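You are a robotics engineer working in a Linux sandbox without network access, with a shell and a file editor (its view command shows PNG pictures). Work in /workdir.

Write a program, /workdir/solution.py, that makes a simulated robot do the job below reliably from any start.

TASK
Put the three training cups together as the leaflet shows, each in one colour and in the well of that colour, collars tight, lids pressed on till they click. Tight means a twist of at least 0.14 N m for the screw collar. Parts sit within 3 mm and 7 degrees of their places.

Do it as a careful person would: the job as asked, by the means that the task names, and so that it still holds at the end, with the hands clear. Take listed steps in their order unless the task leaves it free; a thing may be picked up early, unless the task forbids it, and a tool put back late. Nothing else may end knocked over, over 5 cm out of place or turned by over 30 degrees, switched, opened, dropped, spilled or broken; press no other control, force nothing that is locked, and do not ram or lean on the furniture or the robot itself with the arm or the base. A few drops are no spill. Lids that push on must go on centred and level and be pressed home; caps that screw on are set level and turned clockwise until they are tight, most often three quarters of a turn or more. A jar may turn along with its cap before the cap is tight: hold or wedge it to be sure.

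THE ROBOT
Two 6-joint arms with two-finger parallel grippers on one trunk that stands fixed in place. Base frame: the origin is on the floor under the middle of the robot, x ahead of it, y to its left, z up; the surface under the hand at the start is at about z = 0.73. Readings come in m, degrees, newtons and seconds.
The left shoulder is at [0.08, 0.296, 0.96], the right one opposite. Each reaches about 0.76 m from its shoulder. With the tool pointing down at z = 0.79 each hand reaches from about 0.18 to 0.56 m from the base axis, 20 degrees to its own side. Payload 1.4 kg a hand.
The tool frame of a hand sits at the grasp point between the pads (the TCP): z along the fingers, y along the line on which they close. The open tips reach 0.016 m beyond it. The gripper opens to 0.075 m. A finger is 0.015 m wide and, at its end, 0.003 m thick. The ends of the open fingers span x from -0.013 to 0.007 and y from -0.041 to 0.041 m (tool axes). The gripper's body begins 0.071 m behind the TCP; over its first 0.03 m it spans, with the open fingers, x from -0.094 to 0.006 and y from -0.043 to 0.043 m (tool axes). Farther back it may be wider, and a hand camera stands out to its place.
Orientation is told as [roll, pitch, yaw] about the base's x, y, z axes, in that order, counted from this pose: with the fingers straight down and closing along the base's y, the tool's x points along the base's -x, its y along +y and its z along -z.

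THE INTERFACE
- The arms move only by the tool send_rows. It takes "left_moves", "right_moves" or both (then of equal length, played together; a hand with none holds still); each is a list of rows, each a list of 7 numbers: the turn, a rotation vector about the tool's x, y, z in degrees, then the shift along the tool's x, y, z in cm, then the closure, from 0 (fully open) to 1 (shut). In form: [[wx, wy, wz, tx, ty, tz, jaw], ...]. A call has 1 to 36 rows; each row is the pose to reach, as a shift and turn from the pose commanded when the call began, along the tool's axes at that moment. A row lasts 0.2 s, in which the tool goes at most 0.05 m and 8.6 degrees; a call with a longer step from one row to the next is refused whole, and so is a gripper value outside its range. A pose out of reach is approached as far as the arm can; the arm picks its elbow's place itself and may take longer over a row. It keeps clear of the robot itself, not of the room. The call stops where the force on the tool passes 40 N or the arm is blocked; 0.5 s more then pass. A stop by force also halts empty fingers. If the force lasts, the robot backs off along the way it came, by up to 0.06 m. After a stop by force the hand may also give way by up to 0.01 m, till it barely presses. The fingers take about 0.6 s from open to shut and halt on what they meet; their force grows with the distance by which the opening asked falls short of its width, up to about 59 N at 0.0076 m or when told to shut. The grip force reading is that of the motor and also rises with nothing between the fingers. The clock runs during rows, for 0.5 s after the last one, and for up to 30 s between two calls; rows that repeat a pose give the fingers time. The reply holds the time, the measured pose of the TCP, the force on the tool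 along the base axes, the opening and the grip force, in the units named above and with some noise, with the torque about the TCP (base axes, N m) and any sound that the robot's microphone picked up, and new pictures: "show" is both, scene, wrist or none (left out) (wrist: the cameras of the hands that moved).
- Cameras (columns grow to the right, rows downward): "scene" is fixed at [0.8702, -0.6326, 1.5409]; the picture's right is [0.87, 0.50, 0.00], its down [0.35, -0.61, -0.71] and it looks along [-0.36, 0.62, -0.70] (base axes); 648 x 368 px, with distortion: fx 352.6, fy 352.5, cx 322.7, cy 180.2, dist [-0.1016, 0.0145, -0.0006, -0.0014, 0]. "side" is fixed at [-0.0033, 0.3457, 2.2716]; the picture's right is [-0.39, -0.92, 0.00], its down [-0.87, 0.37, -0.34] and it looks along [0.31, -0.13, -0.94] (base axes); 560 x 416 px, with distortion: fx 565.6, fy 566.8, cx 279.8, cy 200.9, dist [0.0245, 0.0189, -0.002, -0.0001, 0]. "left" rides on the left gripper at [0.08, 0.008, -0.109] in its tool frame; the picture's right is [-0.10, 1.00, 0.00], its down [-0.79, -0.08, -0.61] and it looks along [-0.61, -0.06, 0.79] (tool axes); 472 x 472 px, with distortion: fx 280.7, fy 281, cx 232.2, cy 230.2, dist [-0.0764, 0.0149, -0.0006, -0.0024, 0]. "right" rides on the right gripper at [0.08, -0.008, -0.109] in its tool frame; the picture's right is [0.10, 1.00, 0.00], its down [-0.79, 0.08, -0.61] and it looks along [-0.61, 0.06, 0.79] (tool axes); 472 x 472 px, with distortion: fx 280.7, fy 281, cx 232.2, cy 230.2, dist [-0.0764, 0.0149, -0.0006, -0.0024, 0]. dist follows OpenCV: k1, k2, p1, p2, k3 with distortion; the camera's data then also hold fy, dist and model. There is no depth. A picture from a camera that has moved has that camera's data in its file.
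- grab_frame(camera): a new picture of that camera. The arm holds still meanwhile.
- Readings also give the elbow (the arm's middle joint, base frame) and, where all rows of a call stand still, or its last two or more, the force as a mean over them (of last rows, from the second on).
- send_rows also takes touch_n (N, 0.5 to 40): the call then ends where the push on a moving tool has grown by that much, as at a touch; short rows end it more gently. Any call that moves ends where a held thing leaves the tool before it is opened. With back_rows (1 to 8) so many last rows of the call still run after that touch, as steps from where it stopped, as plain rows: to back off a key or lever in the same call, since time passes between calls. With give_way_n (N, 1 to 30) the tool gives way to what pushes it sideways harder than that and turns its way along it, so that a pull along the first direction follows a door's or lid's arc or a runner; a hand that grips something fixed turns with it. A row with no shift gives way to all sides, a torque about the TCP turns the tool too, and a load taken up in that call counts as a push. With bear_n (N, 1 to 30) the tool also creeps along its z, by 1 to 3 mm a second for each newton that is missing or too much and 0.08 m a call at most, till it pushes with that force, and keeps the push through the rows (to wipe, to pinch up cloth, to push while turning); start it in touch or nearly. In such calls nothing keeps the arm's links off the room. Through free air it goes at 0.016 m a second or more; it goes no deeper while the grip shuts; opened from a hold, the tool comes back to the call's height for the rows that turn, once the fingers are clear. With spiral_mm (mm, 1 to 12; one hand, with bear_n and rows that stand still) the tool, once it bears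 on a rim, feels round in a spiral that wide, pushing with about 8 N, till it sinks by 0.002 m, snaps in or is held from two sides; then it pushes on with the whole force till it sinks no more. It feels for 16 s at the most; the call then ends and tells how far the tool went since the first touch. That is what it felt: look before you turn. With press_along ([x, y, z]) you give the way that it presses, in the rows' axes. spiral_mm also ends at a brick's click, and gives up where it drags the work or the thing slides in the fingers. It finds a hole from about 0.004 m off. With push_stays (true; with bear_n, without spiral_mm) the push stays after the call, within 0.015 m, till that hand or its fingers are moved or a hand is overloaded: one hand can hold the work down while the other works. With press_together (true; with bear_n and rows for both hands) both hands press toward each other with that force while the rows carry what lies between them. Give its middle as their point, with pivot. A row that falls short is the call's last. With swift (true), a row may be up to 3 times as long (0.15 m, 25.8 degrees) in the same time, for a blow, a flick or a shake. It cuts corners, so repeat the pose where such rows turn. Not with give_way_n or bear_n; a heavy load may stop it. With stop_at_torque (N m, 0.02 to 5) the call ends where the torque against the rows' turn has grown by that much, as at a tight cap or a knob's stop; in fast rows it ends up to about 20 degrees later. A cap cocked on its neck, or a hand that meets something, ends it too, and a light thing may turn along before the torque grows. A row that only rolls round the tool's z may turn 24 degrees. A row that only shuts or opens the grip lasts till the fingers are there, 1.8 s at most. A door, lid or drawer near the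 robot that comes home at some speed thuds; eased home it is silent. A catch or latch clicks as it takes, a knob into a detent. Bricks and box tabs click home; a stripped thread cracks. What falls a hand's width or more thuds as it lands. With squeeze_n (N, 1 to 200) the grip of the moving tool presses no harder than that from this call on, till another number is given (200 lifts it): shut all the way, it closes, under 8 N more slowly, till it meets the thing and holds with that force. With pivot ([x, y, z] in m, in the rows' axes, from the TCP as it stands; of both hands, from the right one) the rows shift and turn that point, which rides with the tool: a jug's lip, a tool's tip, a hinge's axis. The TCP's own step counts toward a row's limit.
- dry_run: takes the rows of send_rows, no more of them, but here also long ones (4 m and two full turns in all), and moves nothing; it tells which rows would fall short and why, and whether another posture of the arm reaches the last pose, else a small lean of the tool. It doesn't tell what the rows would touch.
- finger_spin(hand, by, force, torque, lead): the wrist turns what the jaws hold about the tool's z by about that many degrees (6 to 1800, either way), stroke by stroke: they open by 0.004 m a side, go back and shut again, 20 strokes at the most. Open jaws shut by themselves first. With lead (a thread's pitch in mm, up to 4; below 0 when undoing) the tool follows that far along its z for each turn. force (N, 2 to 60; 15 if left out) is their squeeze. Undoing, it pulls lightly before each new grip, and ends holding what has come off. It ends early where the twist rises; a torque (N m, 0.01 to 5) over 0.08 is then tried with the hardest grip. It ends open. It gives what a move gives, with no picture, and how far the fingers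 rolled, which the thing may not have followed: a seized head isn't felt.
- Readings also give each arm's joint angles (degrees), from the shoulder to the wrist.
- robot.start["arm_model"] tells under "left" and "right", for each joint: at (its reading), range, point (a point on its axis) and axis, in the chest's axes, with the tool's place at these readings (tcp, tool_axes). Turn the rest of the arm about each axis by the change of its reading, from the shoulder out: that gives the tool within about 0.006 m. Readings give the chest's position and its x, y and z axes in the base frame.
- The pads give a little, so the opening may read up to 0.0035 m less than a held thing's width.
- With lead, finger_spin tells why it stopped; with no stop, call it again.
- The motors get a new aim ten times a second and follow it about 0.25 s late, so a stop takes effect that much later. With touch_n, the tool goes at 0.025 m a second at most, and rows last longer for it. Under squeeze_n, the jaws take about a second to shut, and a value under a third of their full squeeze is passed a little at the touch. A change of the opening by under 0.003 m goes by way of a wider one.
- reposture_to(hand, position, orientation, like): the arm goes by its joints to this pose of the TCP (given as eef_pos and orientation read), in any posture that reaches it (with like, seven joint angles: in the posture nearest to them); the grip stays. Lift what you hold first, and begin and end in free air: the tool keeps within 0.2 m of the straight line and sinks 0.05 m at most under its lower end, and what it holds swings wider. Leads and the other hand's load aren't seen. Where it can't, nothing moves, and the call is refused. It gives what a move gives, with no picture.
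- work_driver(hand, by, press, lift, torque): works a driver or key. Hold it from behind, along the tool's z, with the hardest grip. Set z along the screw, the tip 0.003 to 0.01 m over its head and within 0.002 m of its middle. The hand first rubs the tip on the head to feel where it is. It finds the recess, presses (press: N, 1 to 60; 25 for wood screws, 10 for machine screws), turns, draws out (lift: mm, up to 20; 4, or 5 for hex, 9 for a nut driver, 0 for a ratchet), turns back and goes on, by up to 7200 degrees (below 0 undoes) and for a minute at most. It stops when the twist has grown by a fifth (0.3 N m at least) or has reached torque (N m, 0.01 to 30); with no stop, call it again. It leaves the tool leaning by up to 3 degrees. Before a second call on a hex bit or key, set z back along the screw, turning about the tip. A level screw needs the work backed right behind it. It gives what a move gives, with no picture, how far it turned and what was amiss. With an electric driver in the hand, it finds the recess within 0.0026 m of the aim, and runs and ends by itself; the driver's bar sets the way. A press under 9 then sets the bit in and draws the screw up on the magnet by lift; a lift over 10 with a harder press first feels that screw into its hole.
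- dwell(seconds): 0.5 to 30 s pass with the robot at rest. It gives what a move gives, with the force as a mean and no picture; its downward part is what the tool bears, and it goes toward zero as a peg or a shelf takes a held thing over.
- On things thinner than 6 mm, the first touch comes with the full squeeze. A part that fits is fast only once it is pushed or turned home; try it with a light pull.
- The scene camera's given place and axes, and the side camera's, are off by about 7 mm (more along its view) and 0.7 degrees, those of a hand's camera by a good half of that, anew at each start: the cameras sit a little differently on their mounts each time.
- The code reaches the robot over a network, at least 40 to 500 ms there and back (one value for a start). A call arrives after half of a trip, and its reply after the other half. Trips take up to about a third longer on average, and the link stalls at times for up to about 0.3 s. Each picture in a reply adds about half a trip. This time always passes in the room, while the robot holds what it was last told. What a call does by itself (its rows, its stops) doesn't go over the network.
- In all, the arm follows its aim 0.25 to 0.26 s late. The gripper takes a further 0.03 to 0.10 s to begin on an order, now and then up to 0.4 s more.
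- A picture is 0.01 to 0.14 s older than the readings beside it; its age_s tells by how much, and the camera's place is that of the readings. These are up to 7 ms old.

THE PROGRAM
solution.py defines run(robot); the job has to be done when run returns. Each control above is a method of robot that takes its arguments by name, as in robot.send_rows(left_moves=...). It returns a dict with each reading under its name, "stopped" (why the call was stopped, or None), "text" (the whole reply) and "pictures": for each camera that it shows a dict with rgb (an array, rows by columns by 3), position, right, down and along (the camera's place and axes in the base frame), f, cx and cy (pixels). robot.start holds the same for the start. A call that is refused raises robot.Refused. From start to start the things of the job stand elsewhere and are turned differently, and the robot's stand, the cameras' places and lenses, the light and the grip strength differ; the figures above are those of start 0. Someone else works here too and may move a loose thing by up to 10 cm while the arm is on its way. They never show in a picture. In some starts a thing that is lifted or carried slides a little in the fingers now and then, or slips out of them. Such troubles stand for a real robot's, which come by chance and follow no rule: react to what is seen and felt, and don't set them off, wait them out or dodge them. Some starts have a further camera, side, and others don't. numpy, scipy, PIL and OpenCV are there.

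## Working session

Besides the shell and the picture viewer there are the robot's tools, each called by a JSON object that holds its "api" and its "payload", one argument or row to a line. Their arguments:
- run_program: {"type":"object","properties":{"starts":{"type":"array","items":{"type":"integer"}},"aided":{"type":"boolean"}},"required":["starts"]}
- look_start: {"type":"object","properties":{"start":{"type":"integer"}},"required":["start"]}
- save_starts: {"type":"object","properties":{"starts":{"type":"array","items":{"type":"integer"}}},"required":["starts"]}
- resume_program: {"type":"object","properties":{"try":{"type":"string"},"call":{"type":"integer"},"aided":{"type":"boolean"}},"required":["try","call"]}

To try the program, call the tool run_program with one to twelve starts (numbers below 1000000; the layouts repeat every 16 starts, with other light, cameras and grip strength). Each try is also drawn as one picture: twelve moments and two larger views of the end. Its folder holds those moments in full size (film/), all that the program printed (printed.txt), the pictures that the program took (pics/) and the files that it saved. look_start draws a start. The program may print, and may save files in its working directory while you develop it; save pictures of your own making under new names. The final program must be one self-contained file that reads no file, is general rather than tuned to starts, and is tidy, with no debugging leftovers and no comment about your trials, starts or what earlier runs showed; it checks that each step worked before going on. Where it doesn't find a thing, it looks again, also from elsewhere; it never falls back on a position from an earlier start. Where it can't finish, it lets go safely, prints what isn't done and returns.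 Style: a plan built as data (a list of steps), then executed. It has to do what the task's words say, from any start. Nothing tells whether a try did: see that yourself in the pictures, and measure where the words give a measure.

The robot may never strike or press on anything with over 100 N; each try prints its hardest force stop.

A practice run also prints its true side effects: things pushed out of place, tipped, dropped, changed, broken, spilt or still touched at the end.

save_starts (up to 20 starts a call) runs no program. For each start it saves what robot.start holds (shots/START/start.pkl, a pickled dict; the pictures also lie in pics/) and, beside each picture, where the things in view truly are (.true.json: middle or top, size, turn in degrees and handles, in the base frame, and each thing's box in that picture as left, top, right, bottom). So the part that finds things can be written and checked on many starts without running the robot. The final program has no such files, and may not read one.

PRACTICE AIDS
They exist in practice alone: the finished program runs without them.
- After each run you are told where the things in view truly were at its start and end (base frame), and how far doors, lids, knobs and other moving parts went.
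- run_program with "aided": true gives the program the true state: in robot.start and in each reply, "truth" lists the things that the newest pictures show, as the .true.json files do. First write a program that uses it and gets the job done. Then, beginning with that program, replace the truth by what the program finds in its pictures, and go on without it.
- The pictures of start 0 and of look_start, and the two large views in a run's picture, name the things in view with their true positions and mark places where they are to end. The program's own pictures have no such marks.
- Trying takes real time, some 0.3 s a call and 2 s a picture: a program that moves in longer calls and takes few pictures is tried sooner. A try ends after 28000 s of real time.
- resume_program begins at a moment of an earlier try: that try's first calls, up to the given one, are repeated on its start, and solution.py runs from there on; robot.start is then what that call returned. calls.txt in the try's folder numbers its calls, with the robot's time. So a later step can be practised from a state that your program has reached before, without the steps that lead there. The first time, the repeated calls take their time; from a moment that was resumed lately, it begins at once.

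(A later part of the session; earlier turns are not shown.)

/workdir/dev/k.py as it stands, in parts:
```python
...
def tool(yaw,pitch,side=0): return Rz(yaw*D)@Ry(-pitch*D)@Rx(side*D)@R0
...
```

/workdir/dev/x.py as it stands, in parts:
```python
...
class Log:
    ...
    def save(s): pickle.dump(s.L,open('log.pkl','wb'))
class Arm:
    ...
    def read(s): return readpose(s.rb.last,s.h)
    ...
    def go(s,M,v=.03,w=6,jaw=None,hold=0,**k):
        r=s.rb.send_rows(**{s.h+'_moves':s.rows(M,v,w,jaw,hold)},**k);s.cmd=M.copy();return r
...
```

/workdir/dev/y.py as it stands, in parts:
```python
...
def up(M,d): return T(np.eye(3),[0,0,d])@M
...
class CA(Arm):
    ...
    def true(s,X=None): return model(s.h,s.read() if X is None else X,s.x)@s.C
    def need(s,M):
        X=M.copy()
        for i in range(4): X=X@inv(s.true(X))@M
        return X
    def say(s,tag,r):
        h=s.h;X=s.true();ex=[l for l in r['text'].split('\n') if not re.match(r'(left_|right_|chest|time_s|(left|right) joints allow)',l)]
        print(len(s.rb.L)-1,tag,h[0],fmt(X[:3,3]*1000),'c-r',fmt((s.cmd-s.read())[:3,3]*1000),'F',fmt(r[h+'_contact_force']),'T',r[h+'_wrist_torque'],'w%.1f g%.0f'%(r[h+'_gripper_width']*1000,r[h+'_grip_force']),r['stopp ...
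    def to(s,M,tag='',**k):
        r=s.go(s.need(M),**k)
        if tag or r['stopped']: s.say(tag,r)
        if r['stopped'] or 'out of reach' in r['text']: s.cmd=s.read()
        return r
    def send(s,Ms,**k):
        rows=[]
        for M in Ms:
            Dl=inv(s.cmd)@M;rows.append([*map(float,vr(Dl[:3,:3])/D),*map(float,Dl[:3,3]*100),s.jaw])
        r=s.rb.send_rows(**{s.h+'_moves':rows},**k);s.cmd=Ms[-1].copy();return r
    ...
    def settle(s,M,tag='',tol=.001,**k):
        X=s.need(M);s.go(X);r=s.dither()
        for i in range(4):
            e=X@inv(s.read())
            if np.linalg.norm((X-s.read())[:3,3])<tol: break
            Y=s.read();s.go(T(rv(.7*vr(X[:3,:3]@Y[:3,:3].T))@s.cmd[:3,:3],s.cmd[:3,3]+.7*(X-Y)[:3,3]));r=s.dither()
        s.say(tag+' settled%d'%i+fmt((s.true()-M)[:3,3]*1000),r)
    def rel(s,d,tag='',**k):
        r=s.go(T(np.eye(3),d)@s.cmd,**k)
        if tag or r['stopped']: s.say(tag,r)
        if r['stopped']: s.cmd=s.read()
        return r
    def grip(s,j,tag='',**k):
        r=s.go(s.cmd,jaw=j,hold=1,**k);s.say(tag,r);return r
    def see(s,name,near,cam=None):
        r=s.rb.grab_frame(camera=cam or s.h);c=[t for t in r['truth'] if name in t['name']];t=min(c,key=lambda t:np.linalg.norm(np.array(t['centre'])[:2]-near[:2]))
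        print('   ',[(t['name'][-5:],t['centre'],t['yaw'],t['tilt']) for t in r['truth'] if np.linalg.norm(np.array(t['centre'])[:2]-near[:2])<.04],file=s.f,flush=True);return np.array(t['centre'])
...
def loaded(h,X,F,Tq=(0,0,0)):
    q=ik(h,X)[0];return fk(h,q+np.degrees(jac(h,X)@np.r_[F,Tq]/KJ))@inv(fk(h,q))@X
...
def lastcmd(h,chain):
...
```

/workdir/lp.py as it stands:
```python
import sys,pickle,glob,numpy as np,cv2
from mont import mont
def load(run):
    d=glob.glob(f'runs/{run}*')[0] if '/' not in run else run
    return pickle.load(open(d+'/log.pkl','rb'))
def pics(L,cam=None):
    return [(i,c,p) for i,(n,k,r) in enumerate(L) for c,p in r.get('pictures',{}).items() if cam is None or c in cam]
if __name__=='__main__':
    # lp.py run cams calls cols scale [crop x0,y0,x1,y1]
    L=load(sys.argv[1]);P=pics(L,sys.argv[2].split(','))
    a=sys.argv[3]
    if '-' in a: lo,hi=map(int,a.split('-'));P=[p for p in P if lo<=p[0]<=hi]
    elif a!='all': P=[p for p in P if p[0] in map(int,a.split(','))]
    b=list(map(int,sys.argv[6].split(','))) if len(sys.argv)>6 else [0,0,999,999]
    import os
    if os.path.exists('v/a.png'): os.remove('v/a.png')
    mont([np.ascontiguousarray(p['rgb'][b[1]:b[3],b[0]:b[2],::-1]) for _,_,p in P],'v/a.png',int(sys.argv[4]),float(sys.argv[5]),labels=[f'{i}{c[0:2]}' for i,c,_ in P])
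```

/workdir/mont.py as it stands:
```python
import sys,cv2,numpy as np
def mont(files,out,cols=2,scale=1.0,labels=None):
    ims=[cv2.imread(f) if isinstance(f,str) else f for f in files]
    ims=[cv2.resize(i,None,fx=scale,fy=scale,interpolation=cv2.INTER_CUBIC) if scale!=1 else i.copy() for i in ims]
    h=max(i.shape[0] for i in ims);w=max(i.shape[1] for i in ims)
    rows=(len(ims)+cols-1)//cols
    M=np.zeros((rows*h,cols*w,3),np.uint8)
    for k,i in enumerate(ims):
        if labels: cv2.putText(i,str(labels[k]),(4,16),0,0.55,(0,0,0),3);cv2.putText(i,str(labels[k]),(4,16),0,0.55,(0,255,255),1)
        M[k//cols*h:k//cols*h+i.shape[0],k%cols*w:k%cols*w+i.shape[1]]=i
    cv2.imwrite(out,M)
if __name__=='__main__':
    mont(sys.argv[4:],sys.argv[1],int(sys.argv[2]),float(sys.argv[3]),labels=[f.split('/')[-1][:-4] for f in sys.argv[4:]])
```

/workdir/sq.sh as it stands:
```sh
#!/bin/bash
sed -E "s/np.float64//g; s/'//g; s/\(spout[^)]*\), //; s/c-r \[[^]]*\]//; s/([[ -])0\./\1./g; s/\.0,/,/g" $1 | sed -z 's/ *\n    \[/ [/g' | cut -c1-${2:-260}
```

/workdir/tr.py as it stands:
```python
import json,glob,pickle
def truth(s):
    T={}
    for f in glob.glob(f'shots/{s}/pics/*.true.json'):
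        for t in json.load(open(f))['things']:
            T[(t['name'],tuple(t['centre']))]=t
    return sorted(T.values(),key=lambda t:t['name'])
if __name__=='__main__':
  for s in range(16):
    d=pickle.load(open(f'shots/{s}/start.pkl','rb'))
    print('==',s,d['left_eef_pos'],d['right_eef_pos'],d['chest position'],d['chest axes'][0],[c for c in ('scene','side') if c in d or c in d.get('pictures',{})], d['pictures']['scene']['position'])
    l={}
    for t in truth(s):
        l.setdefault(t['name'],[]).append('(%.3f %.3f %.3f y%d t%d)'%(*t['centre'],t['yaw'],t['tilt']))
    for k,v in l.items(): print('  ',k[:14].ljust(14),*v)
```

```bash
cd /workdir; cat > solution.py <<'E'
import sys,os
sys.path.insert(0,'/workdir/dev')
from y import *
def run(robot):
    rb=Log(robot);f=open('out.txt','w')
    try:
        L=CA(rb,'left',0,f);R=CA(rb,'right',0,f);R.jaw=0;L.jaw=0;h='right'
        R.cmd=lastcmd(h,[('008_start0',88),('012_start0',97),('013_start0',27+3)])
        W=np.array([.4545,-.0555,.748])
        z=.855;pitch=25;y0=45
        R.rel([0,0,.005]);G=T(tool(y0,pitch),[*W[:2],z])
        R.to(up(G,.002));R.settle(G);R.grip(1,'grip',squeeze_n=200)
        hold=inv(G)@T(Rz(y0*D),W)
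        R.to(up(G,.08),'lift');R.see('collar',W)
        S=T(tool(90,80),[.38,-.05,.97]);R.to(S);R.settle(S,'station')
        C=R.true()@hold;u=C[:3,2]
        H=T(tool(-90,80),C[:3,3]+u*.003)
        P=H@T(np.eye(3),[0,0,-.06]);L.to(P);L.settle(P,'pre')
        def show():
            r=rb.grab_frame(camera='left');o=[]
            for t in r['truth']:
                if np.linalg.norm(np.array(t['centre'])-C[:3,3])<.13 and t['centre'][2]>.85:
                    a=t['yaw']*D;d=np.array([math.cos(a),math.sin(a),0]);d[2]=-(d@u)/u[2];d=C[:3,:3].T@d
                    o.append((t['name'][-5:],t['centre'],t['tilt'],t['yaw'],round(math.degrees(math.atan2(d[1],d[0])))))
            print('   ',o,file=f,flush=True)
        show();print(C[:3,3]+u*.049,file=f)
        L.to(H,v=.015);L.settle(H,'at');show();L.grip(1,'grip',squeeze_n=200);show();rb.grab_frame(camera='scene')
        c0=R.cmd.copy();X=R.read();ur=(X@hold)[:3,2];pr=X[:3,3]
        for a in list(range(4,61,4))+list(range(68,120,8)):
            Q=rv(-ur*a*D);r=R.go(T(Q,pr-Q@pr)@c0,w=2,hold=2)
            ds=[r]+[rb.dwell(seconds=.5) for i in range(2)]
            turn=lambda A,X0:vr(A.read()[:3,:3]@X0[:3,:3].T)@ur/D
            if a==4: XL=L.read()
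            R.say('a=%d R%.1f L%.1f'%(a,turn(R,X),turn(L,XL))+str([(round(d['right_wrist_torque']@ur,2),round(d['left_wrist_torque']@ur,2)) for d in ds]),r)
            if a%8==4: show()
            if r['stopped'] or 'reach' in r['text'] or 'crack' in r['text']: break
    finally: rb.save()
E
```

```text
(no output)
```

{"api": "resume_program", "payload": {
  "try": "013_start0",
  "call": 266,
  "aided": true
}}

```text
start 0: the program ran to its end; ended at 607 s after 98 calls; force stops 0; side effects: cups pink is still touched; picture: runs/015_start0/film.png
truly, at the start (base frame, m): training cup middle [0.405, 0.454, 0.79], turned -77.0 degrees; handle ring middle [0.656, -0.068, 0.764], turned -144.0 degrees; drinking spout middle [0.367, -0.252, 0.749], turned 122.0 degrees; training cup middle [0.343, 0.296, 0.779], turned 71.0 degrees; handle ring middle [0.578, 0.271, 0.77], turned -17.0 degrees; drinking spout middle [0.346, -0.11, 0.749], turned -109.0 degrees; training cup middle [0.532, 0.405, 0.79], turned 134.0 degrees; handle ring middle [0.342, 0.166, 0.759], turned -153.0 degrees; drinking spout middle [0.379, -0.382, 0.754], turned -5.0 degrees; screw collar middle [0.688, -0.251, 0.75], turned -44.0 degrees; cup lid middle [0.595, -0.383, 0.758], turned 44.0 degrees; screw collar middle [0.685, -0.344, 0.751], turned -126.0 degrees; cup lid middle [0.558, -0.097, 0.758], turned 89.0 degrees; screw collar middle [0.484, -0.358, 0.753], turned 65.0 degrees; cup lid middle [0.515, -0.182, 0.758], turned -132.0 degrees; cup holder middle [0.455, 0.04, 0.754], turned -90.0 degrees
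truly, at the end (base frame, m): training cup middle [0.405, 0.454, 0.79], turned -77.0 degrees; handle ring middle [0.66, -0.074, 0.752], turned -173.0 degrees; drinking spout middle [0.366, -0.049, 0.974], turned 36.0 degrees; training cup middle [0.343, 0.296, 0.779], turned 71.0 degrees; handle ring middle [0.604, 0.263, 0.756], turned -17.0 degrees; drinking spout middle [0.346, -0.11, 0.749], turned -109.0 degrees; training cup middle [0.365, 0.001, 0.937], turned 4.0 degrees; handle ring middle [0.365, -0.004, 0.94], turned -172.0 degrees; drinking spout middle [0.378, -0.382, 0.754], turned -5.0 degrees; screw collar middle [0.688, -0.251, 0.75], turned -44.0 degrees; cup lid middle [0.595, -0.383, 0.758], turned 44.0 degrees; screw collar middle [0.685, -0.344, 0.751], turned -126.0 degrees; cup lid middle [0.558, -0.097, 0.758], turned 89.0 degrees; screw collar middle [0.366, -0.038, 0.966], turned -26.0 degrees; cup lid middle [0.515, -0.182, 0.758], turned -132.0 degrees; cup holder middle [0.455, 0.039, 0.754], turned -90.0 degrees
```

```bash
cd /workdir; ./sq.sh runs/015_start0/out.txt 400| sed -E 's/\(( ring)[^)]*\),? ?//; s/\(g cup|\(ollar//g' ; python3 lp.py 015 left,scene,right 0-30 3 0.8
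```

```text
4  settled0[-.1 -.0 -.6] r [454.4 -55.5 854.4]  F [.4 .1 -.6] T [.01, -.01, .01] w74.9 g0 
5 grip r [454.3 -55.3 854.5]  F [.3 .0 .1] T [.03, .01, -.03] w51.5 g59 
6 lift r [452.3 -56.9 923.3]  F [-1.0 -.7 -1.9] T [.02, -.05, -.02] w51.5 g59 [, [.451, -.058, .865], -26, 1), , [.452, -.057, .913], -50, 1)]
18 station settled3[.3 -.3 .6] r [380.3 -50.3 970.6]  F [.7 1.1 -.8] T [-.05, .05, -.01] w51.5 g59 
23 pre settled1[-.7 -.1 .4] l [379.5 93.7 921.6]  F [.3 .3 .3] T [-.02, -.01, -.01] w74.8 g0 [, [.38, , .941], 55, 11, -72), , [.38, -.039, .968], 55, -3, -95)]
[ .38020379 -.00289346  .93720335]
29 at settled1[.3 .5 -.4] l [380.4 35.2 910.3]  F [-.4 -.3 -.6] T [-.01, , -.05] w74.8 g0 [, [.38, , .941], 55, 11, -72), , [.38, -.039, .968], 55, -3, -95)]
31 grip l [380.1 34.9 910.5]  F [-.3 .6 -.4] T [-.03, -.02, -.04] w50.5 g58 [, [.381, , .941], 55, 11, -72), , [.381, -.039, .969], 55, -3, -95)]
36 a=4 R-2.6 L0.0[((0.19), (-.14)), ((0.14), (-.15)), ((0.16), (-.16))] r [380.1 -49.7 971.2]  F [.4 -1.2 -1.3] T [-.05, -.18, .07] w51.5 g59 [, [.38, , .941], 55, 11, -72), , [.38, -.039, .969], 55, -4, -97)]
40 a=8 R-5.5 L-.5[((0.36), (-.32)), ((0.29), (-.26)), ((0.27), (-.25))] r [379.3 -49.1 971.5]  F [1.0 -.8 -1.0] T [-.02, -.3, .2] w51.5 g58 
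43 a=12 R-8.9 L-1.5[((0.51), (-.51)), ((0.45), (-.48)), ((0.39), (-.42))] r [378.7 -48.9 971.9]  F [-.5 -.1 -1.2] T [-.02, -.43, .27] w51.5 g58 [, [.377, .001, .942], 55, 10, -73), , [.378, -.038, .969], 55, -7, -102)]
47 a=16 R-11.7 L-2.3[((0.63), (-.67)), ((0.61), (-.59)), ((0.54), (-.56))] r [377.7 -48.8 971.9]  F [-1.0 -1.5 -2.2] T [-.03, -.5, .39] w51.5 g59 
50 a=20 R-14.7 L-3.3[((0.82), (-.74)), ((0.73), (-.73)), ((0.73), (-.68))] r [376.5 -47.5 972.2]  F [.0 -1.8 -1.2] T [-.01, -.63, .54] w51.5 g59 [, [.374, .002, .942], 54, 10, -73), , [.376, -.037, .97], 54, -10, -107)]
54 a=24 R-18.1 L-3.6[((0.83), (-.77)), ((0.76), (-.72)), ((0.7), (-.7))] r [376.4 -47.2 972.6]  F [-.6 -1.4 -2.1] T [-.02, -.62, .57] w51.5 g58 
57 a=28 R-21.5 L-4.0[((0.84), (-.85)), ((0.81), (-.81)), ((0.8), (-.77))] r [376.5 -46.9 973.2]  F [-.5 -1.2 -1.7] T [-.09, -.66, .52] w51.5 g58 [, [.373, .004, .943], 54, 7, -78), , [.375, -.035, .971], 54, -15, -115)]
61 a=32 R-23.8 L-4.9[((1.08), (-1.04)), ((1.02), (-1.01)), ((0.99), (-.98))] r [375.3 -46.4 973.7]  F [-1.3 -1.2 -2.3] T [-.09, -.86, .66] w51.5 g58 
64 a=36 R-26.9 L-5.8[((1.22), (-1.17)), ((1.2), (-1.1)), ((1.1), (-1.08))] r [374.2 -45.3 974.1]  F [-1.3 -2.3 -2.5] T [-.05, -.96, .76] w51.5 g59 [, [.37, .005, .943], 53, 7, -78), , [.372, -.034, .971], 53, -18, -120)]
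68 a=40 R-30.0 L-6.7[((1.39), (-1.28)), ((1.31), (-1.23)), ((1.25), (-1.2))] r [372.9 -44.6 974.9]  F [-2.3 -.9 -2.7] T [-.11, -1.11, .84] w51.5 g59 
71 a=44 R-33.0 L-7.3[((1.47), (-1.4)), ((1.36), (-1.33)), ((1.3), (-1.28))] r [372.4 -44.1 975.4]  F [-1.4 -.7 -3.2] T [-.11, -1.18, .88] w51.5 g59 [, [.367, .006, .943], 53, 5, -82), , [.37, -.033, .973], 53, -22, -125)]
75 a=48 R-36.1 L-8.1[((1.53), (-1.47)), ((1.45), (-1.38)), ((1.41), (-1.35))] r [372.2 -43.3 975.7]  F [-1.5 -.8 -3.4] T [-.08, -1.23, .92] w51.5 g59 
78 a=52 R-40.7 L-8.5[((1.34), (-1.36)), ((1.29), (-1.33)), ((1.23), (-1.27))] r [372.5 -43.0 976.5]  F [-2.4 .0 -2.8] T [.02, -1.06, .83] w51.5 g59 [, [.366, .006, .943], 52, 5, -82), , [.369, -.032, .973], 52, -26, -130)]
82 a=56 R-47.1 L-6.3[((0.84), (-.91)), ((0.86), (-.89)), ((0.85), (-.87))] r [375.8 -43.6 977.2]  F [-.8 1.6 -2.1] T [.11, -.68, .5] w50.2 g54 
85 a=60 R-49.3 L-6.8[((1.28), (-1.24)), ((1.18), (-1.11)), ((1.09), (-1.07))] r [374.9 -43.7 977.8]  F [-2.0 -.6 -3.1] T [.21, -1, .81] w50.2 g53 [, [.366, .004, .942], 52, 5, -82), , [.369, -.034, .972], 52, -27, -132)]
89 a=68 R-57.6 L-6.8[((1.1), (-1.06)), ((1.06), (-1.05)), ((1.04), (-1.0))] r [375.9 -43.8 979.0]  F [-1.7 -.2 -2.1] T [.1, -.87, .67] w49.9 g50 [, [.364, .002, .942], 51, 4, -83), , [.367, -.035, .972], 51, -28, -133)]
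93 a=76 R-69.0 L-3.9[((0.6), (-.5)), ((0.58), (-.49)), ((0.58), (-.5))] r [381.6 -45.6 980.9]  F [.3 .4 -.7] T [.18, -.45, .41] w44.4 g59 [, [.366, .001, .943], 51, 4, -83), , [.367, -.037, .973], 51, -27, -132)]
97 a=84 R-78.6 L-4.4[((0.07), (-.03)), ((0.04), (-.05)), ((0.03), (-.06))] r [388.8 -49.5 983.0]  F [-.2 -1.1 -.1] T [-.01, -.09, .0] w0.0 g45 stopped in row 6 (right hand): the held thing left the tool; the commanded pose is now the measured one stopped in row 6 (right hand): the held thing left the tool; the commanded pose is now the measured one [, [.365, .001, .937], 54, 4, -83), ( ring,
```

```bash
cd /workdir; python3 lp.py 015 left,scene,right 0-34 3 0.8; grep -c crack runs/015_start0/out.txt; python3 -c "
import pickle
L=pickle.load(open('runs/015_start0/log.pkl','rb'));print(L[97][2]['text'][-400:], L[97][2].keys())"
```

```text
0
entation: [63.9, -23.0, -17.9]
right_contact_force: [-0.1, -0.1, -0.1]
right_mean force: [-0.28, -0.26, -0.18]
right_wrist_torque: [-0.01, -0.03, 0.01]
right_gripper_width: 0.0
right_grip_force: 45.0
right_joint angles: [20.1, -0.6, 0.0, 129.1, -8.0, 53.0, 45.2]
right_elbow: [0.0766, -0.2918, 1.2225]
chest position: [0.0, 0.0, 0.9599]
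chest axes: [[1.0, 0.0, 0.0], [0.0, 1.0, 0.0], [0.0, 0.0, 1.0]] dict_keys(['stopped', 'text', 'time_s', 'left_eef_pos', 'left_orientation', 'left_contact_force', 'left_mean force', 'left_wrist_torque', 'left_gripper_width', 'left_grip_force', 'left_joint angles', 'left_elbow', 'right_eef_pos', 'right_orientation', 'right_contact_force', 'right_mean force', 'right_wrist_torque', 'right_gripper_width', 'right_grip_force', 'right_joint angles', 'right_elbow', 'chest position', 'chest axes', 'truth', 'pictures'])
```

View /workdir/v/a.png

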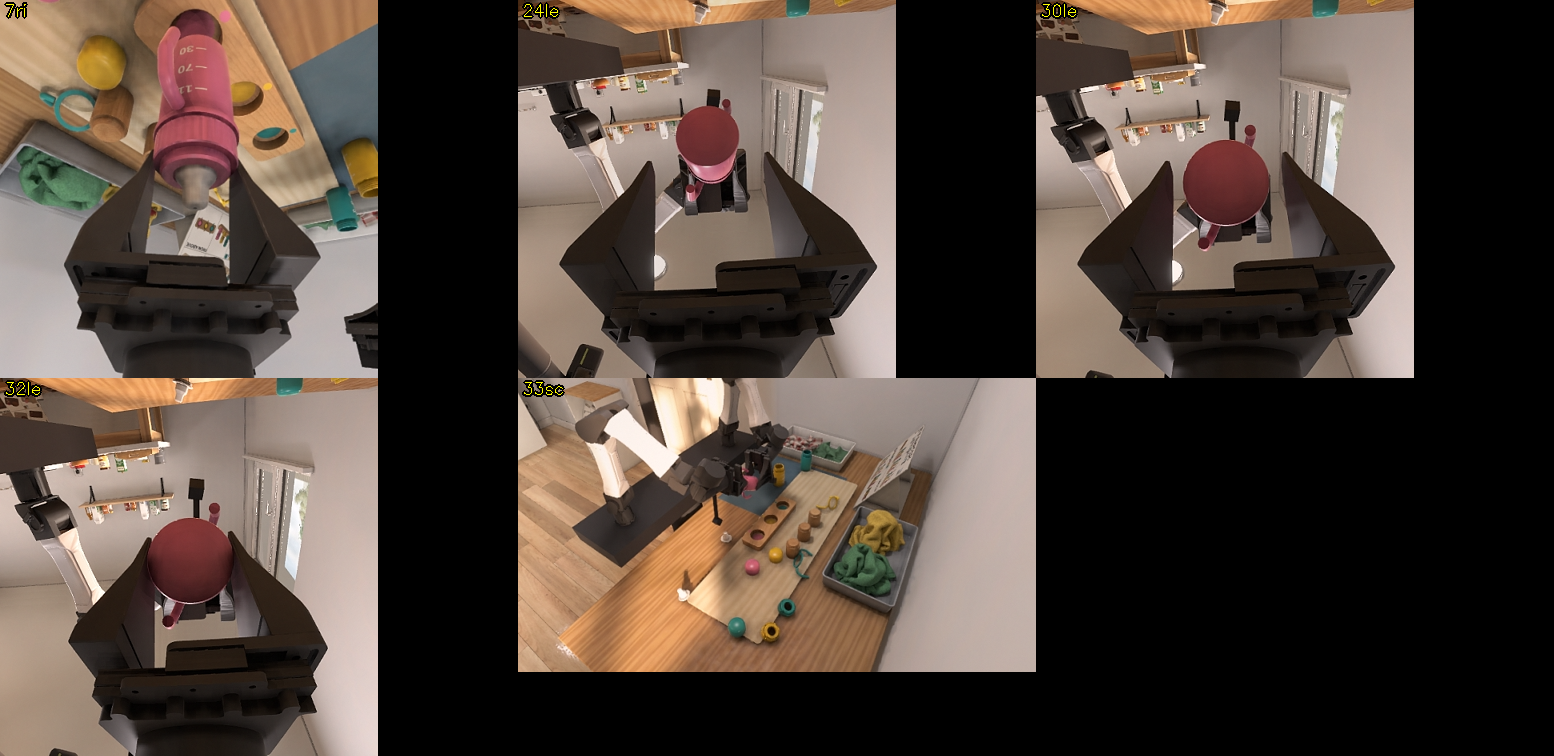

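```bash
cd /workdir
cat > solution.py <<'E'
import sys,os
sys.path.insert(0,'/workdir/dev')
from y import *
def run(robot):
    rb=Log(robot);f=open('out.txt','w')
    try:
        L=CA(rb,'left',0,f);R=CA(rb,'right',0,f);R.jaw=0;L.jaw=0;h='right'
        R.cmd=lastcmd(h,[('008_start0',88),('012_start0',97),('013_start0',27+3)])
        W=np.array([.4545,-.0555,.748])
        def at(yaw,z,F): return loaded(h,R.need(T(tool(yaw,pitch),[*W[:2],z])),F)
        z=.856;pitch=20;y0=60
        R.rel([0,0,.005])
        for F,tq in ((20,.1),(20,.14),(20,.18),(20,.22),(37,.18),(37,.22),(37,.26),(37,.3),(37,.35)):
            F=np.array([0,0,-F],float)
            R.to(T(tool(y0,pitch),[*W[:2],z+.002]));R.settle(T(tool(y0,pitch),[*W[:2],z]))
            R.grip(1,'grip',squeeze_n=200)
            r=R.send([at(y0,z,F*i/8) for i in (1,2,3,4,5,6,7,8,8,8)]);R.say('press',r)
            X0=R.read();r=R.send([at(y0-3*i,z,F) for i in range(1,18)],stop_at_torque=tq)
            R.say('tq %.2f turned %.1f'%(tq,vr(R.read()[:3,:3]@X0[:3,:3].T)[2]/D),r)
            if r['stopped']: R.cmd=R.read();y=y0+vr(R.read()[:3,:3]@X0[:3,:3].T)[2]/D;R.send([R.need(T(tool(y,pitch),[*W[:2],z]))]*2)
            else: R.send([at(y0-51,z,F*i/8) for i in (7,6,5,4,3,2,1,0,0)])
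            R.grip(0);R.see('collar',W)
        R.rel([0,0,.06])
        c=np.array([.515,-.182,.741]);G=T(tool(15,20),c+[0,0,.022])
        R.to(up(G,.16));R.settle(up(G,.04),'pre');R.see('lid',c);R.settle(G,'at');R.grip(1,'grip',squeeze_n=40);R.see('lid',c)
        R.to(up(G,.17),'lift');p=R.see('lid',c)
        hold=inv(R.true())@[*p,1];print(np.round(hold,4),file=f)
        P=T(tool(32,20),W+[0,0,.1017+.0175]-tool(32,20)@hold[:3])
        R.to(up(P,.06));R.settle(up(P,.035),'above');R.see('lid',W);R.settle(up(P,.012),'above');R.see('lid',W)
        R.to(P,'down',v=.004);R.see('lid',W)
        for F in range(4,40,4):
            r=R.send([loaded(h,R.need(P),[0,0,-F+k]) for k in (2,0,0,0)]);R.say('F%d'%F,r);R.see('lid',W)
            if r['stopped'] or 'click' in r['text']: break
    finally: rb.save()
E
```

```text
(no output)
```

{"api": "resume_program", "payload": {
  "try": "013_start0",
  "call": 266,
  "aided": true
}}

```text
start 0: the program crashed; ended at 634 s after 83 calls; force stops 0; side effects: none; picture: runs/016_start0/film.png
truly, at the start (base frame, m): training cup middle [0.405, 0.454, 0.79], turned -77.0 degrees; handle ring middle [0.656, -0.068, 0.764], turned -144.0 degrees; drinking spout middle [0.367, -0.252, 0.749], turned 122.0 degrees; training cup middle [0.343, 0.296, 0.779], turned 71.0 degrees; handle ring middle [0.578, 0.271, 0.77], turned -17.0 degrees; drinking spout middle [0.346, -0.11, 0.749], turned -109.0 degrees; training cup middle [0.532, 0.405, 0.79], turned 134.0 degrees; handle ring middle [0.342, 0.166, 0.759], turned -153.0 degrees; drinking spout middle [0.379, -0.382, 0.754], turned -5.0 degrees; screw collar middle [0.688, -0.251, 0.75], turned -44.0 degrees; cup lid middle [0.595, -0.383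, 0.758], turned 44.0 degrees; screw collar middle [0.685, -0.344, 0.751], turned -126.0 degrees; cup lid middle [0.558, -0.097, 0.758], turned 89.0 degrees; screw collar middle [0.484, -0.358, 0.753], turned 65.0 degrees; cup lid middle [0.515, -0.182, 0.758], turned -132.0 degrees; cup holder middle [0.455, 0.04, 0.754], turned -90.0 degrees
truly, at the end (base frame, m): training cup middle [0.405, 0.454, 0.79], turned -77.0 degrees; handle ring middle [0.66, -0.074, 0.752], turned -173.0 degrees; drinking spout middle [0.525, -0.147, 0.768], turned -9.0 degrees; training cup middle [0.343, 0.296, 0.779], turned 71.0 degrees; handle ring middle [0.604, 0.263, 0.756], turned -17.0 degrees; drinking spout middle [0.346, -0.11, 0.749], turned -109.0 degrees; training cup middle [0.532, -0.086, 0.767], turned 174.0 degrees; handle ring middle [0.53, -0.091, 0.768], turned -3.0 degrees; drinking spout middle [0.378, -0.382, 0.754], turned -5.0 degrees; screw collar middle [0.688, -0.251, 0.75], turned -44.0 degrees; cup lid middle [0.595, -0.383, 0.758], turned 44.0 degrees; screw collar middle [0.685, -0.344, 0.751], turned -126.0 degrees; cup lid middle [0.586, -0.144, 0.758], turned 68.0 degrees; screw collar middle [0.526, -0.133, 0.767], turned 174.0 degrees; cup lid middle [0.514, -0.19, 0.758], turned -136.0 degrees; cup holder middle [0.458, 0.044, 0.754], turned -89.0 degrees
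Traceback (most recent call last):
  File "solution.py", line 17, in run
    r=R.send([at(y0,z,F*i/8) for i in (1,2,3,4,5,6,7,8,8,8)]);R.say('press',r)
  File "/workdir/dev/y.py", line 46, in send
    r=s.rb.send_rows(**{s.h+'_moves':rows},**k);s.cmd=Ms[-1].copy();return r
  File "/workdir/dev/x.py", line 10, in g
    r=f(**k);s.L.append((n,k,s.strip(r)))
Refused: row 1 steps farther than a row can; nothing moved
```

```bash
cd /workdir; ./sq.sh runs/016_start0/out.txt 400| sed -E 's/, \[[^]]*\],/,/g; s/\(g cup|\( ring|\(ollar//g'; python3 -c "
import pickle
L=pickle.load(open('runs/016_start0/log.pkl','rb'))
for n,k,r in L:
  if 'stop_at_torque' in k: print(r['text'][:300]);break"
```

```text
4  settled0[-.5 .0 -.4] r [454.0 -55.5 855.6]  F [-.5 -.3 -.1] T [-.04, -.02, -.01] w74.9 g0 
5 grip r [454.3 -55.5 855.7]  F [.2 -.1 .8] T [.04, -.01, -.01] w51.4 g58 
6 press r [451.8 -57.6 851.0]  F [1.2 .6 18.4] T [.14, .19, .08] w51.4 g59 
7 tq .10 turned -1.8 r [454.3 -55.8 855.5]  F [-1.3 -.2 .0] T [.02, -.03, .02] w51.4 g59 stopped in row 3 (right hand): the torque grew by the amount asked; the commanded pose is now the measured one stopped in row 3 (right hand): the torque grew by the amount asked; the commanded pose is now the measured one
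9  r [452.9 -57.1 854.7]  F [-2.2 -.7 .3] T [.04, -.03, .02] w75.1 g0 [, -28, 0), , 160, 0), , -52, 0)]
21  settled3[.3 -.5 .5] r [454.8 -56.0 856.5]  F [.5 -.7 -.3] T [-.02, -.03, -.01] w75.1 g0 
22 grip r [455.7 -55.5 857.0]  F [.0 .6 -.4] T [, , -.01] w51.6 g59 
23 press r [452.7 -58.0 851.2]  F [1.5 .7 20.0] T [.16, .2, .02] w51.6 g59 
24 tq .14 turned -2.6 r [456.4 -53.8 856.4]  F [.7 1.3 2.4] T [-.05, .03, .03] w51.6 g59 stopped in row 3 (right hand): the torque grew by the amount asked; the commanded pose is now the measured one stopped in row 3 (right hand): the torque grew by the amount asked; the commanded pose is now the measured one
26  r [454.5 -55.2 855.3]  F [.7 .7 1.0] T [.03, -.03, -.02] w74.2 g0 [, -30, 0), , 158, 0), , -54, 0)]
36  settled3[-.4 .3 .2] r [454.1 -55.2 856.2]  F [-.3 -.2 .1] T [.04, , -.01] w74.2 g0 
37 grip r [454.0 -55.2 856.2]  F [-.3 .2 -.6] T [.02, -.01, .0] w51.7 g59 
38 press r [451.1 -58.6 850.4]  F [1.1 1.3 20.7] T [.27, .27, .01] w51.7 g59 
39 tq .18 turned -7.2 r [453.9 -54.7 855.4]  F [.0 .4 .8] T [.06, .03, .01] w51.7 g59 stopped in row 4 (right hand): the torque grew by the amount asked; the commanded pose is now the measured one stopped in row 4 (right hand): the torque grew by the amount asked; the commanded pose is now the measured one
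41  r [451.8 -57.4 854.9]  F [-.8 -.7 .4] T [.04, -.03, -.03] w74.6 g0 [, -38, 0), , 150, 0), , -62, 0)]
51  settled3[.6 .3 -.5] r [455.1 -55.2 855.5]  F [.3 .6 -.2] T [.03, .03, .03] w74.6 g0 
52 grip r [455.1 -55.7 855.5]  F [-.5 -.3 -1.2] T [, .03, -.03] w51.5 g59 
53 press r [452.5 -58.2 850.4]  F [1.6 .7 19.9] T [.21, .3, .04] w51.5 g59 
54 tq .22 turned -49.4 r [452.4 -55.9 850.3]  F [-.1 .2 18.3] T [.1, -.01, .14] w51.5 g60 
56  r [453.9 -55.7 853.7]  F [.5 .4 .1] T [.02, -.02, .03] w74.5 g0 [, -88, 0), , 100, 0), , -113, 0)]
64  settled2[.1 -.5 .6] r [454.6 -56.0 856.6]  F [-1.5 -.1 -.6] T [.01, .01, -.02] w74.5 g0 
65 grip r [455.4 -55.6 856.7]  F [-1.5 -1.3 -.1] T [-.01, -.01, .02] w51.4 g59 
66 press r [455.2 -54.3 855.4]  F [.3 .0 3.8] T [-.02, .15, .0] w51.4 g58 stopped in row 10 (right hand): the arm was blocked; the commanded pose is now the measured one stops so far: 1 stopped in row 10 (right hand): the arm was blocked; the commanded pose is now the measured one
67 tq .18 turned -48.2 r [455.6 -53.3 855.8]  F [-.4 -.8 5.5] T [-.22, -.04, .05] w51.4 g59  stops so far: 1
69  r [491.1 -24.4 972.8]  F [1.4 2.0 .9] T [-.08, , .0] w75.0 g0  heard: thud stops so far: 1 []
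81  settled3[-.1 .2 -10.8] r [454.4 -55.3 845.2]  F [-1.7 -.6 -.7] T [.02, , .0] w75.0 g0  stops so far: 1
82 grip r [454.7 -55.1 845.5]  F [-.4 .0 -.5] T [.01, , .01] w0.0 g43  stops so far: 1
time_s: 480.7
left_eef_pos: [0.33, 0.2467, 0.9549]
left_orientation: [-0.5, -3.0, 0.5]
left_contact_force: [0.0, 0.1, 0.3]
left_wrist_torque: [-0.06, -0.01, 0.0]
left_gripper_width: 0.0748
left_grip_force: 0.0
left_joint angles: [9.6, 7.5, 0.0, 101.9, 67.6, 90.1, 10.1]
left_elbow: [0.1158, 0.2905, 1
```

```bash
cd /workdir
python3 - <<'E'
s=open('dev/y.py').read()
s=s.replace("r=s.rb.send_rows(**{s.h+'_moves':rows},**k);s.cmd=Ms[-1].copy();return r","r=s.rb.send_rows(**{s.h+'_moves':rows},**k);s.cmd=s.read() if r['stopped'] else Ms[-1].copy();return r")
open('dev/y.py','w').write(s)
s=open('solution.py').read()
s=s.replace("((20,.1),(20,.14),(20,.18),(20,.22),(37,.18),(37,.22),(37,.26),(37,.3),(37,.35))","((28,.2),(28,.24),(28,.28),(28,.32))").replace("(1,2,3,4,5,6,7,8,8,8)","(1,2,3,4,5,6,7,8)")
open('solution.py','w').write(s)
E
```

```text
(no output)
```

{"api": "resume_program", "payload": {
  "try": "013_start0",
  "call": 266,
  "aided": true
}}

```text
start 0: the program ran to its end; ended at 695 s after 125 calls; force stops 0; side effects: cups pink lid is still touched; picture: runs/017_start0/film.png
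truly, at the start (base frame, m): training cup middle [0.405, 0.454, 0.79], turned -77.0 degrees; handle ring middle [0.656, -0.068, 0.764], turned -144.0 degrees; drinking spout middle [0.367, -0.252, 0.749], turned 122.0 degrees; training cup middle [0.343, 0.296, 0.779], turned 71.0 degrees; handle ring middle [0.578, 0.271, 0.77], turned -17.0 degrees; drinking spout middle [0.346, -0.11, 0.749], turned -109.0 degrees; training cup middle [0.532, 0.405, 0.79], turned 134.0 degrees; handle ring middle [0.342, 0.166, 0.759], turned -153.0 degrees; drinking spout middle [0.379, -0.382, 0.754], turned -5.0 degrees; screw collar middle [0.688, -0.251, 0.75], turned -44.0 degrees; cup lid middle [0.595, -0.383, 0.758], turned 44.0 degrees; screw collar middle [0.685, -0.344, 0.751], turned -126.0 degrees; cup lid middle [0.558, -0.097, 0.758], turned 89.0 degrees; screw collar middle [0.484, -0.358, 0.753], turned 65.0 degrees; cup lid middle [0.515, -0.182, 0.758], turned -132.0 degrees; cup holder middle [0.455, 0.04, 0.754], turned -90.0 degrees
truly, at the end (base frame, m): training cup middle [0.405, 0.454, 0.79], turned -77.0 degrees; handle ring middle [0.66, -0.074, 0.752], turned -173.0 degrees; drinking spout middle [0.454, -0.055, 0.86], turned -87.0 degrees; training cup middle [0.343, 0.296, 0.779], turned 71.0 degrees; handle ring middle [0.604, 0.263, 0.756], turned -17.0 degrees; drinking spout middle [0.346, -0.11, 0.749], turned -109.0 degrees; training cup middle [0.456, -0.054, 0.798], turned -138.0 degrees; handle ring middle [0.455, -0.054, 0.803], turned 50.0 degrees; drinking spout middle [0.378, -0.382, 0.754], turned -5.0 degrees; screw collar middle [0.688, -0.251, 0.75], turned -44.0 degrees; cup lid middle [0.595, -0.383, 0.758], turned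 44.0 degrees; screw collar middle [0.685, -0.344, 0.751], turned -126.0 degrees; cup lid middle [0.558, -0.097, 0.758], turned 89.0 degrees; screw collar middle [0.454, -0.055, 0.846], turned -164.0 degrees; cup lid middle [0.453, -0.055, 0.869], turned -114.0 degrees; cup holder middle [0.456, 0.041, 0.754], turned -90.0 degrees
```

```bash
cd /workdir; ./sq.sh runs/017_start0/out.txt 400| sed -E 's/\(g cup|\( ring|\(ollar//g; s/stopped in row .* stopped in/STOP/'; python3 lp.py 017 right 85-125 5 1 130,30,350,270;  python3 -c "
import pickle
L=pickle.load(open('runs/017_start0/log.pkl','rb'))
print(L[-2][2]['text'][-200:],L[-2][2].keys())"
```

```text
6  settled1[.2 .3 -.4] r [454.7 -55.2 855.6]  F [.9 -.2 -.3] T [-.01, .03, .01] w74.9 g0 
7 grip r [454.7 -55.3 855.6]  F [.0 .0 .4] T [, , .0] w51.3 g59 
8 press r [449.9 -58.3 847.4]  F [.3 .8 24.0] T [.23, .16, .06] w51.3 g59 
9 tq .20 turned -4.9 r [456.5 -54.3 855.0]  F [-.5 .7 1.8] T [.01, .04, .0] w51.3 g59 STOP row 3 (right hand): the torque grew by the amount asked; the commanded pose is now the measured one
11  r [453.3 -56.8 854.5]  F [-.2 .5 .4] T [.07, -.06, .02] w74.9 g0 [, [.456, -.054, .797], -31, 0), , [.455, -.053, .802], 157, 0), , [.456, -.054, .845], -55, 0)]
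21  settled3[-.3 -.6 -.5] r [454.2 -56.1 855.5]  F [1.0 1.2 1.1] T [-.01, .01, .03] w74.9 g0 
22 grip r [454.3 -56.0 855.6]  F [1.0 .8 -.4] T [-.02, .04, .0] w51.5 g58 
23 press r [448.6 -60.7 843.4]  F [1.9 2.4 25.3] T [.35, .22, -.03] w51.5 g59 
24 tq .24 turned -6.7 r [455.2 -55.5 853.9]  F [-.2 .5 2.3] T [.03, .05, -.01] w51.5 g58 STOP row 4 (right hand): the torque grew by the amount asked; the commanded pose is now the measured one
26  r [452.2 -59.0 853.5]  F [-1.0 -.4 -.1] T [.01, -.01, -.02] w74.6 g0 [, [.457, -.053, .797], -38, 0), , [.457, -.052, .802], 150, 0), , [.457, -.053, .845], -62, 0)]
38  settled3[1.8 1.3 .6] r [456.3 -54.2 856.6]  F [.2 .8 -.1] T [, -.02, .04] w74.6 g0 
39 grip r [456.2 -54.0 856.6]  F [.6 -1.0 -.7] T [-.01, -.02, .01] w51.7 g59 
40 press r [450.3 -59.9 843.9]  F [1.2 2.1 26.6] T [.32, .3, .01] w51.7 g59 
41 tq .28 turned -48.9 r [450.6 -59.3 843.3]  F [.3 -.1 25.2] T [.16, -.14, .18] w51.7 g59 
43  r [450.7 -58.4 854.6]  F [-2.0 -1.4 -.2] T [.02, , .02] w75.1 g0 [, [.456, -.055, .797], -88, 0), , [.457, -.054, .802], 100, 0), , [.456, -.055, .845], -113, 0)]
55  settled3[-1.1 -.5 -.7] r [453.4 -56.0 855.3]  F [-.4 .4 -.1] T [-.01, .02, .04] w75.1 g0 
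56 grip r [454.0 -55.8 855.9]  F [.9 1.1 -.3] T [-.02, .01, .0] w51.6 g59 
57 press r [449.6 -61.4 841.7]  F [2.0 2.1 25.4] T [.2, .26, -.04] w51.1 g58 
58 tq .32 turned -48.8 r [449.6 -59.0 842.7]  F [1.8 .7 26.4] T [.13, .15, .21] w51.1 g58 
60  r [452.6 -56.7 853.1]  F [-1.0 -.4 .4] T [.03, -.05, .05] w75.0 g0 [, [.457, -.055, .797], -136, 0), , [.458, -.054, .802], 53, 0), , [.457, -.055, .845], -162, 0)]
71 pre settled3[.5 -.4 -.7] r [515.5 -182.4 802.3]  F [-.5 -.9 -.1] T [-.01, -.02, -.04] w75.0 g0 [(p lid, [.515, -.182, .758], -132, 0)]
82 at settled3[.6 .1 -.8] r [515.6 -181.9 762.2]  F [.1 -.3 .3] T [, .01, .01] w75.0 g0 
83 grip r [515.6 -181.9 762.1]  F [.2 .6 1.6] T [.01, -.02, .04] w48.4 g35 [(p lid, [.515, -.182, .759], -131, 0)]
85 lift r [507.6 -187.5 917.7]  F [-.3 -.4 -1.4] T [.02, -.02, -.04] w48.4 g35 [(p lid, [.507, -.188, .913], -132, 3)]
[ 2.0e-03 -2.0e-04  4.3e-03  1.0e+00]
93 above settled2[-.2 .3 -.5] r [454.6 -54.8 906.5]  F [-.6 -1.9 -.1] T [.04, , .03] w48.4 g35 [, [.457, -.055, .797], -136, 0), , [.458, -.054, .802], 53, 0), , [.457, -.055, .845], -162, 0), (p lid, [.454, -.054, .903], -114, 0)]
104 above settled3[-1.2 -.3 -.9] r [453.6 -55.3 883.0]  F [.4 .0 .3] T [.01, -.02, .02] w48.4 g35 [, [.457, -.055, .797], -136, 0), , [.457, -.054, .802], 53, 0), , [.457, -.055, .845], -162, 0), (p lid, [.453, -.055, .879], -114, 1)]
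106 down r [457.6 -55.3 878.0]  F [.1 -.2 6.2] T [-.03, -.09, -.01] w48.4 g35 [, [.459, -.054, .798], -136, 3), , [.46, -.054, .803], 53, 3), , [.461, -.054, .846], -163, 3), (p lid, [.457, -.054, .875], -114, 1)]
108 F4 r [457.2 -55.4 876.8]  F [-.1 .3 7.2] T [-.01, -.08, .02] w48.4 g35 [, [.459, -.054, .798], -137, 2), , [.459, -.054, .803], 53, 2), , [.461, -.054, .846], -163, 2), (p lid, [.457, -.054, .875], -114, 1)]
110 F8 r [456.9 -55.2 875.7]  F [-.2 .5 11.8] T [.03, -.14, -.04] w48.4 g35 [, [.459, -.054, .798], -137, 2), , [.459, -.054, .803], 53, 2), , [.461, -.054, .846], -163, 2), (p lid, [.457, -.054, .875], -114, 1)]
112 F12 r [457.3 -56.4 874.6]  F [.3 .1 16.7] T [.02, -.24, .0] w48.4 g36 [, [.459, -.054, .798], -137, 2), , [.46, -.054, .803], 53, 2), , [.461, -.054, .846], -163, 2), (p lid, [.457, -.054, .875], -114, 1)]
114 F16 r [456.1 -57.2 873.3]  F [-.5 .9 18.3] T [.04, -.24, .0] w48.4 g35 [, [.459, -.054, .798], -137, 2), , [.46, -.054, .803], 53, 2), , [.461, -.054, .846], -163, 2), (p lid, [.457, -.055, .874], -114, 2)]
116 F20 r [449.2 -60.3 865.9]  F [1.3 2.0 22.2] T [-.07, .3, .06] w48.4 g35  heard: snap [, [.455, -.055, .798], -138, 3), , [.454, -.056, .803], 50, 3), , [.453, -.056, .846], -164, 3), (p lid, [.451, -.057, .869], -114, 3)]
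118 F24 r [448.4 -60.7 864.7]  F [.3 1.7 24.6] T [-.05, .27, .02] w48.4 g35 [, [.455, -.055, .798], -138, 3), , [.454, -.056, .803], 50, 3), , [.453, -.056, .846], -164, 3), (p lid, [.451, -.057, .869], -114, 3)]
120 F28 r [447.8 -61.3 859.9]  F [.3 3.4 26.1] T [.03, .29, .05] w48.4 g35 [, [.455, -.055, .798], -138, 3), , [.454, -.056, .803], 50, 3), , [.453, -.056, .846], -164, 3), (p lid, [.452, -.056, .869], -114, 3)]
122 F32 r [447.3 -61.3 859.1]  F [2.1 3.0 29.6] T [-.02, .33, .08] w48.4 g35 [, [.455, -.055, .798], -138, 3), , [.454, -.056, .803], 50, 3), , [.453, -.056, .846], -164, 3), (p lid, [.452, -.056, .869], -114, 3)]
124 F36 r [453.2 -55.9 871.2]  F [-.1 -.3 5.4] T [-.05, .13, -.02] w48.4 g35 STOP row 4 (right hand): the arm was blocked; the commanded pose is now the measured one [, [.456, -.054, .798], -138, 3), , [.455, -.054, .803], 50, 3), , [.454, -.055, .846], -164, 3), (
0001, 0.0, 0.9599]
chest axes: [[1.0, 0.0, 0.0001], [0.0, 1.0, 0.0], [-0.0001, 0.0, 1.0]]
stops so far: 1
stopped in row 4 (right hand): the arm was blocked; the commanded pose is now the measured one dict_keys(['stopped', 'text', 'time_s', 'left_eef_pos', 'left_orientation', 'left_contact_force', 'left_mean force', 'left_wrist_torque', 'left_gripper_width', 'left_grip_force', 'left_joint angles', 'left_elbow', 'right_eef_pos', 'right_orientation', 'right_contact_force', 'right_mean force', 'right_wrist_torque', 'right_gripper_width', 'right_grip_force', 'right_joint angles', 'right_elbow', "right joints allow a turn about the tool's z of", 'chest position', 'chest axes', 'stops so far', 'stopped in row 4 (right hand)', 'truth', 'pictures'])
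```

```bash
cd /workdir
cat > t11.py <<'E'
import sys;sys.path.insert(0,'dev')
from y import *
from tr import truth
o=[]
for s in range(16):
    for t in truth(s):
        if 'holder' in t['name']: continue
        c=t['centre'];r=[math.hypot(c[0]-.06,c[1]-.3*g) for g in (1,-1)];h=['left','right'][int(np.argmin(r))]
        a=math.degrees(math.atan2(c[1]-.3*SG[h],c[0]-.06))
        z=t['foot_top_z'][1]-.012
        p=[p for p in range(0,90) if ik(h,T(tool(a,p),[c[0],c[1],z]))[1]<.511]
        o.append((min(r),s,t['name'],c,t['tilt'],h,p[0] if p else None))
for x in sorted(o,reverse=True)[:22]: print('%.3f'%x[0],*x[1:])
print(.264+LF)
E
python3 t11.py; python3 lp.py 005 left,right,scene all 3 1; python3 -c "
import pickle
L=pickle.load(open('runs/017_start0/log.pkl','rb'))
print([ (k,v) for k,v in L[116][2].items() if 'hear' in k or 'sound' in k])"
```

```text
0.700 14 handle ring [0.701, -0.019, 0.764] 10 right 55
0.696 12 drinking spout [0.693, -0.01, 0.754] 23 right 53
0.695 14 screw collar [0.732, -0.124, 0.751] 22 right 53
0.674 15 screw collar [0.734, -0.287, 0.751] 21 right 47
0.668 14 handle ring [0.723, 0.222, 0.764] 7 left 45
0.664 14 drinking spout [0.724, -0.304, 0.76] 0 right 44
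0.660 13 cup lid [0.698, -0.132, 0.753] 14 right 43
0.659 4 handle ring [0.677, 0.068, 0.748] 70 left 43
0.658 10 handle ring [0.656, -0.02, 0.756] 65 right 43
0.658 15 cup lid [0.709, -0.193, 0.758] 0 right 42
0.652 6 drinking spout [0.695, -0.151, 0.751] 8 right 41
0.651 9 handle ring [0.658, 0.042, 0.764] 7 left 41
0.650 11 screw collar [0.687, -0.128, 0.75] 18 right 40
0.647 1 handle ring [0.651, -0.036, 0.77] 0 right 40
0.645 7 cup lid [0.696, -0.191, 0.753] 15 right 39
0.644 3 screw collar [0.695, -0.195, 0.749] 15 right 38
0.640 8 screw collar [0.699, -0.271, 0.748] 13 right 37
0.640 0 handle ring [0.656, -0.068, 0.764] 7 right 38
0.639 2 cup lid [0.696, -0.359, 0.753] 15 right 37
0.637 2 handle ring [0.683, -0.169, 0.764] 7 right 37
0.636 12 handle ring [0.676, 0.14, 0.764] 7 left 37
0.636 7 cup lid [0.696, -0.293, 0.753] 15 right 37
0.5162399651125889
[('heard', 'snap')]
```

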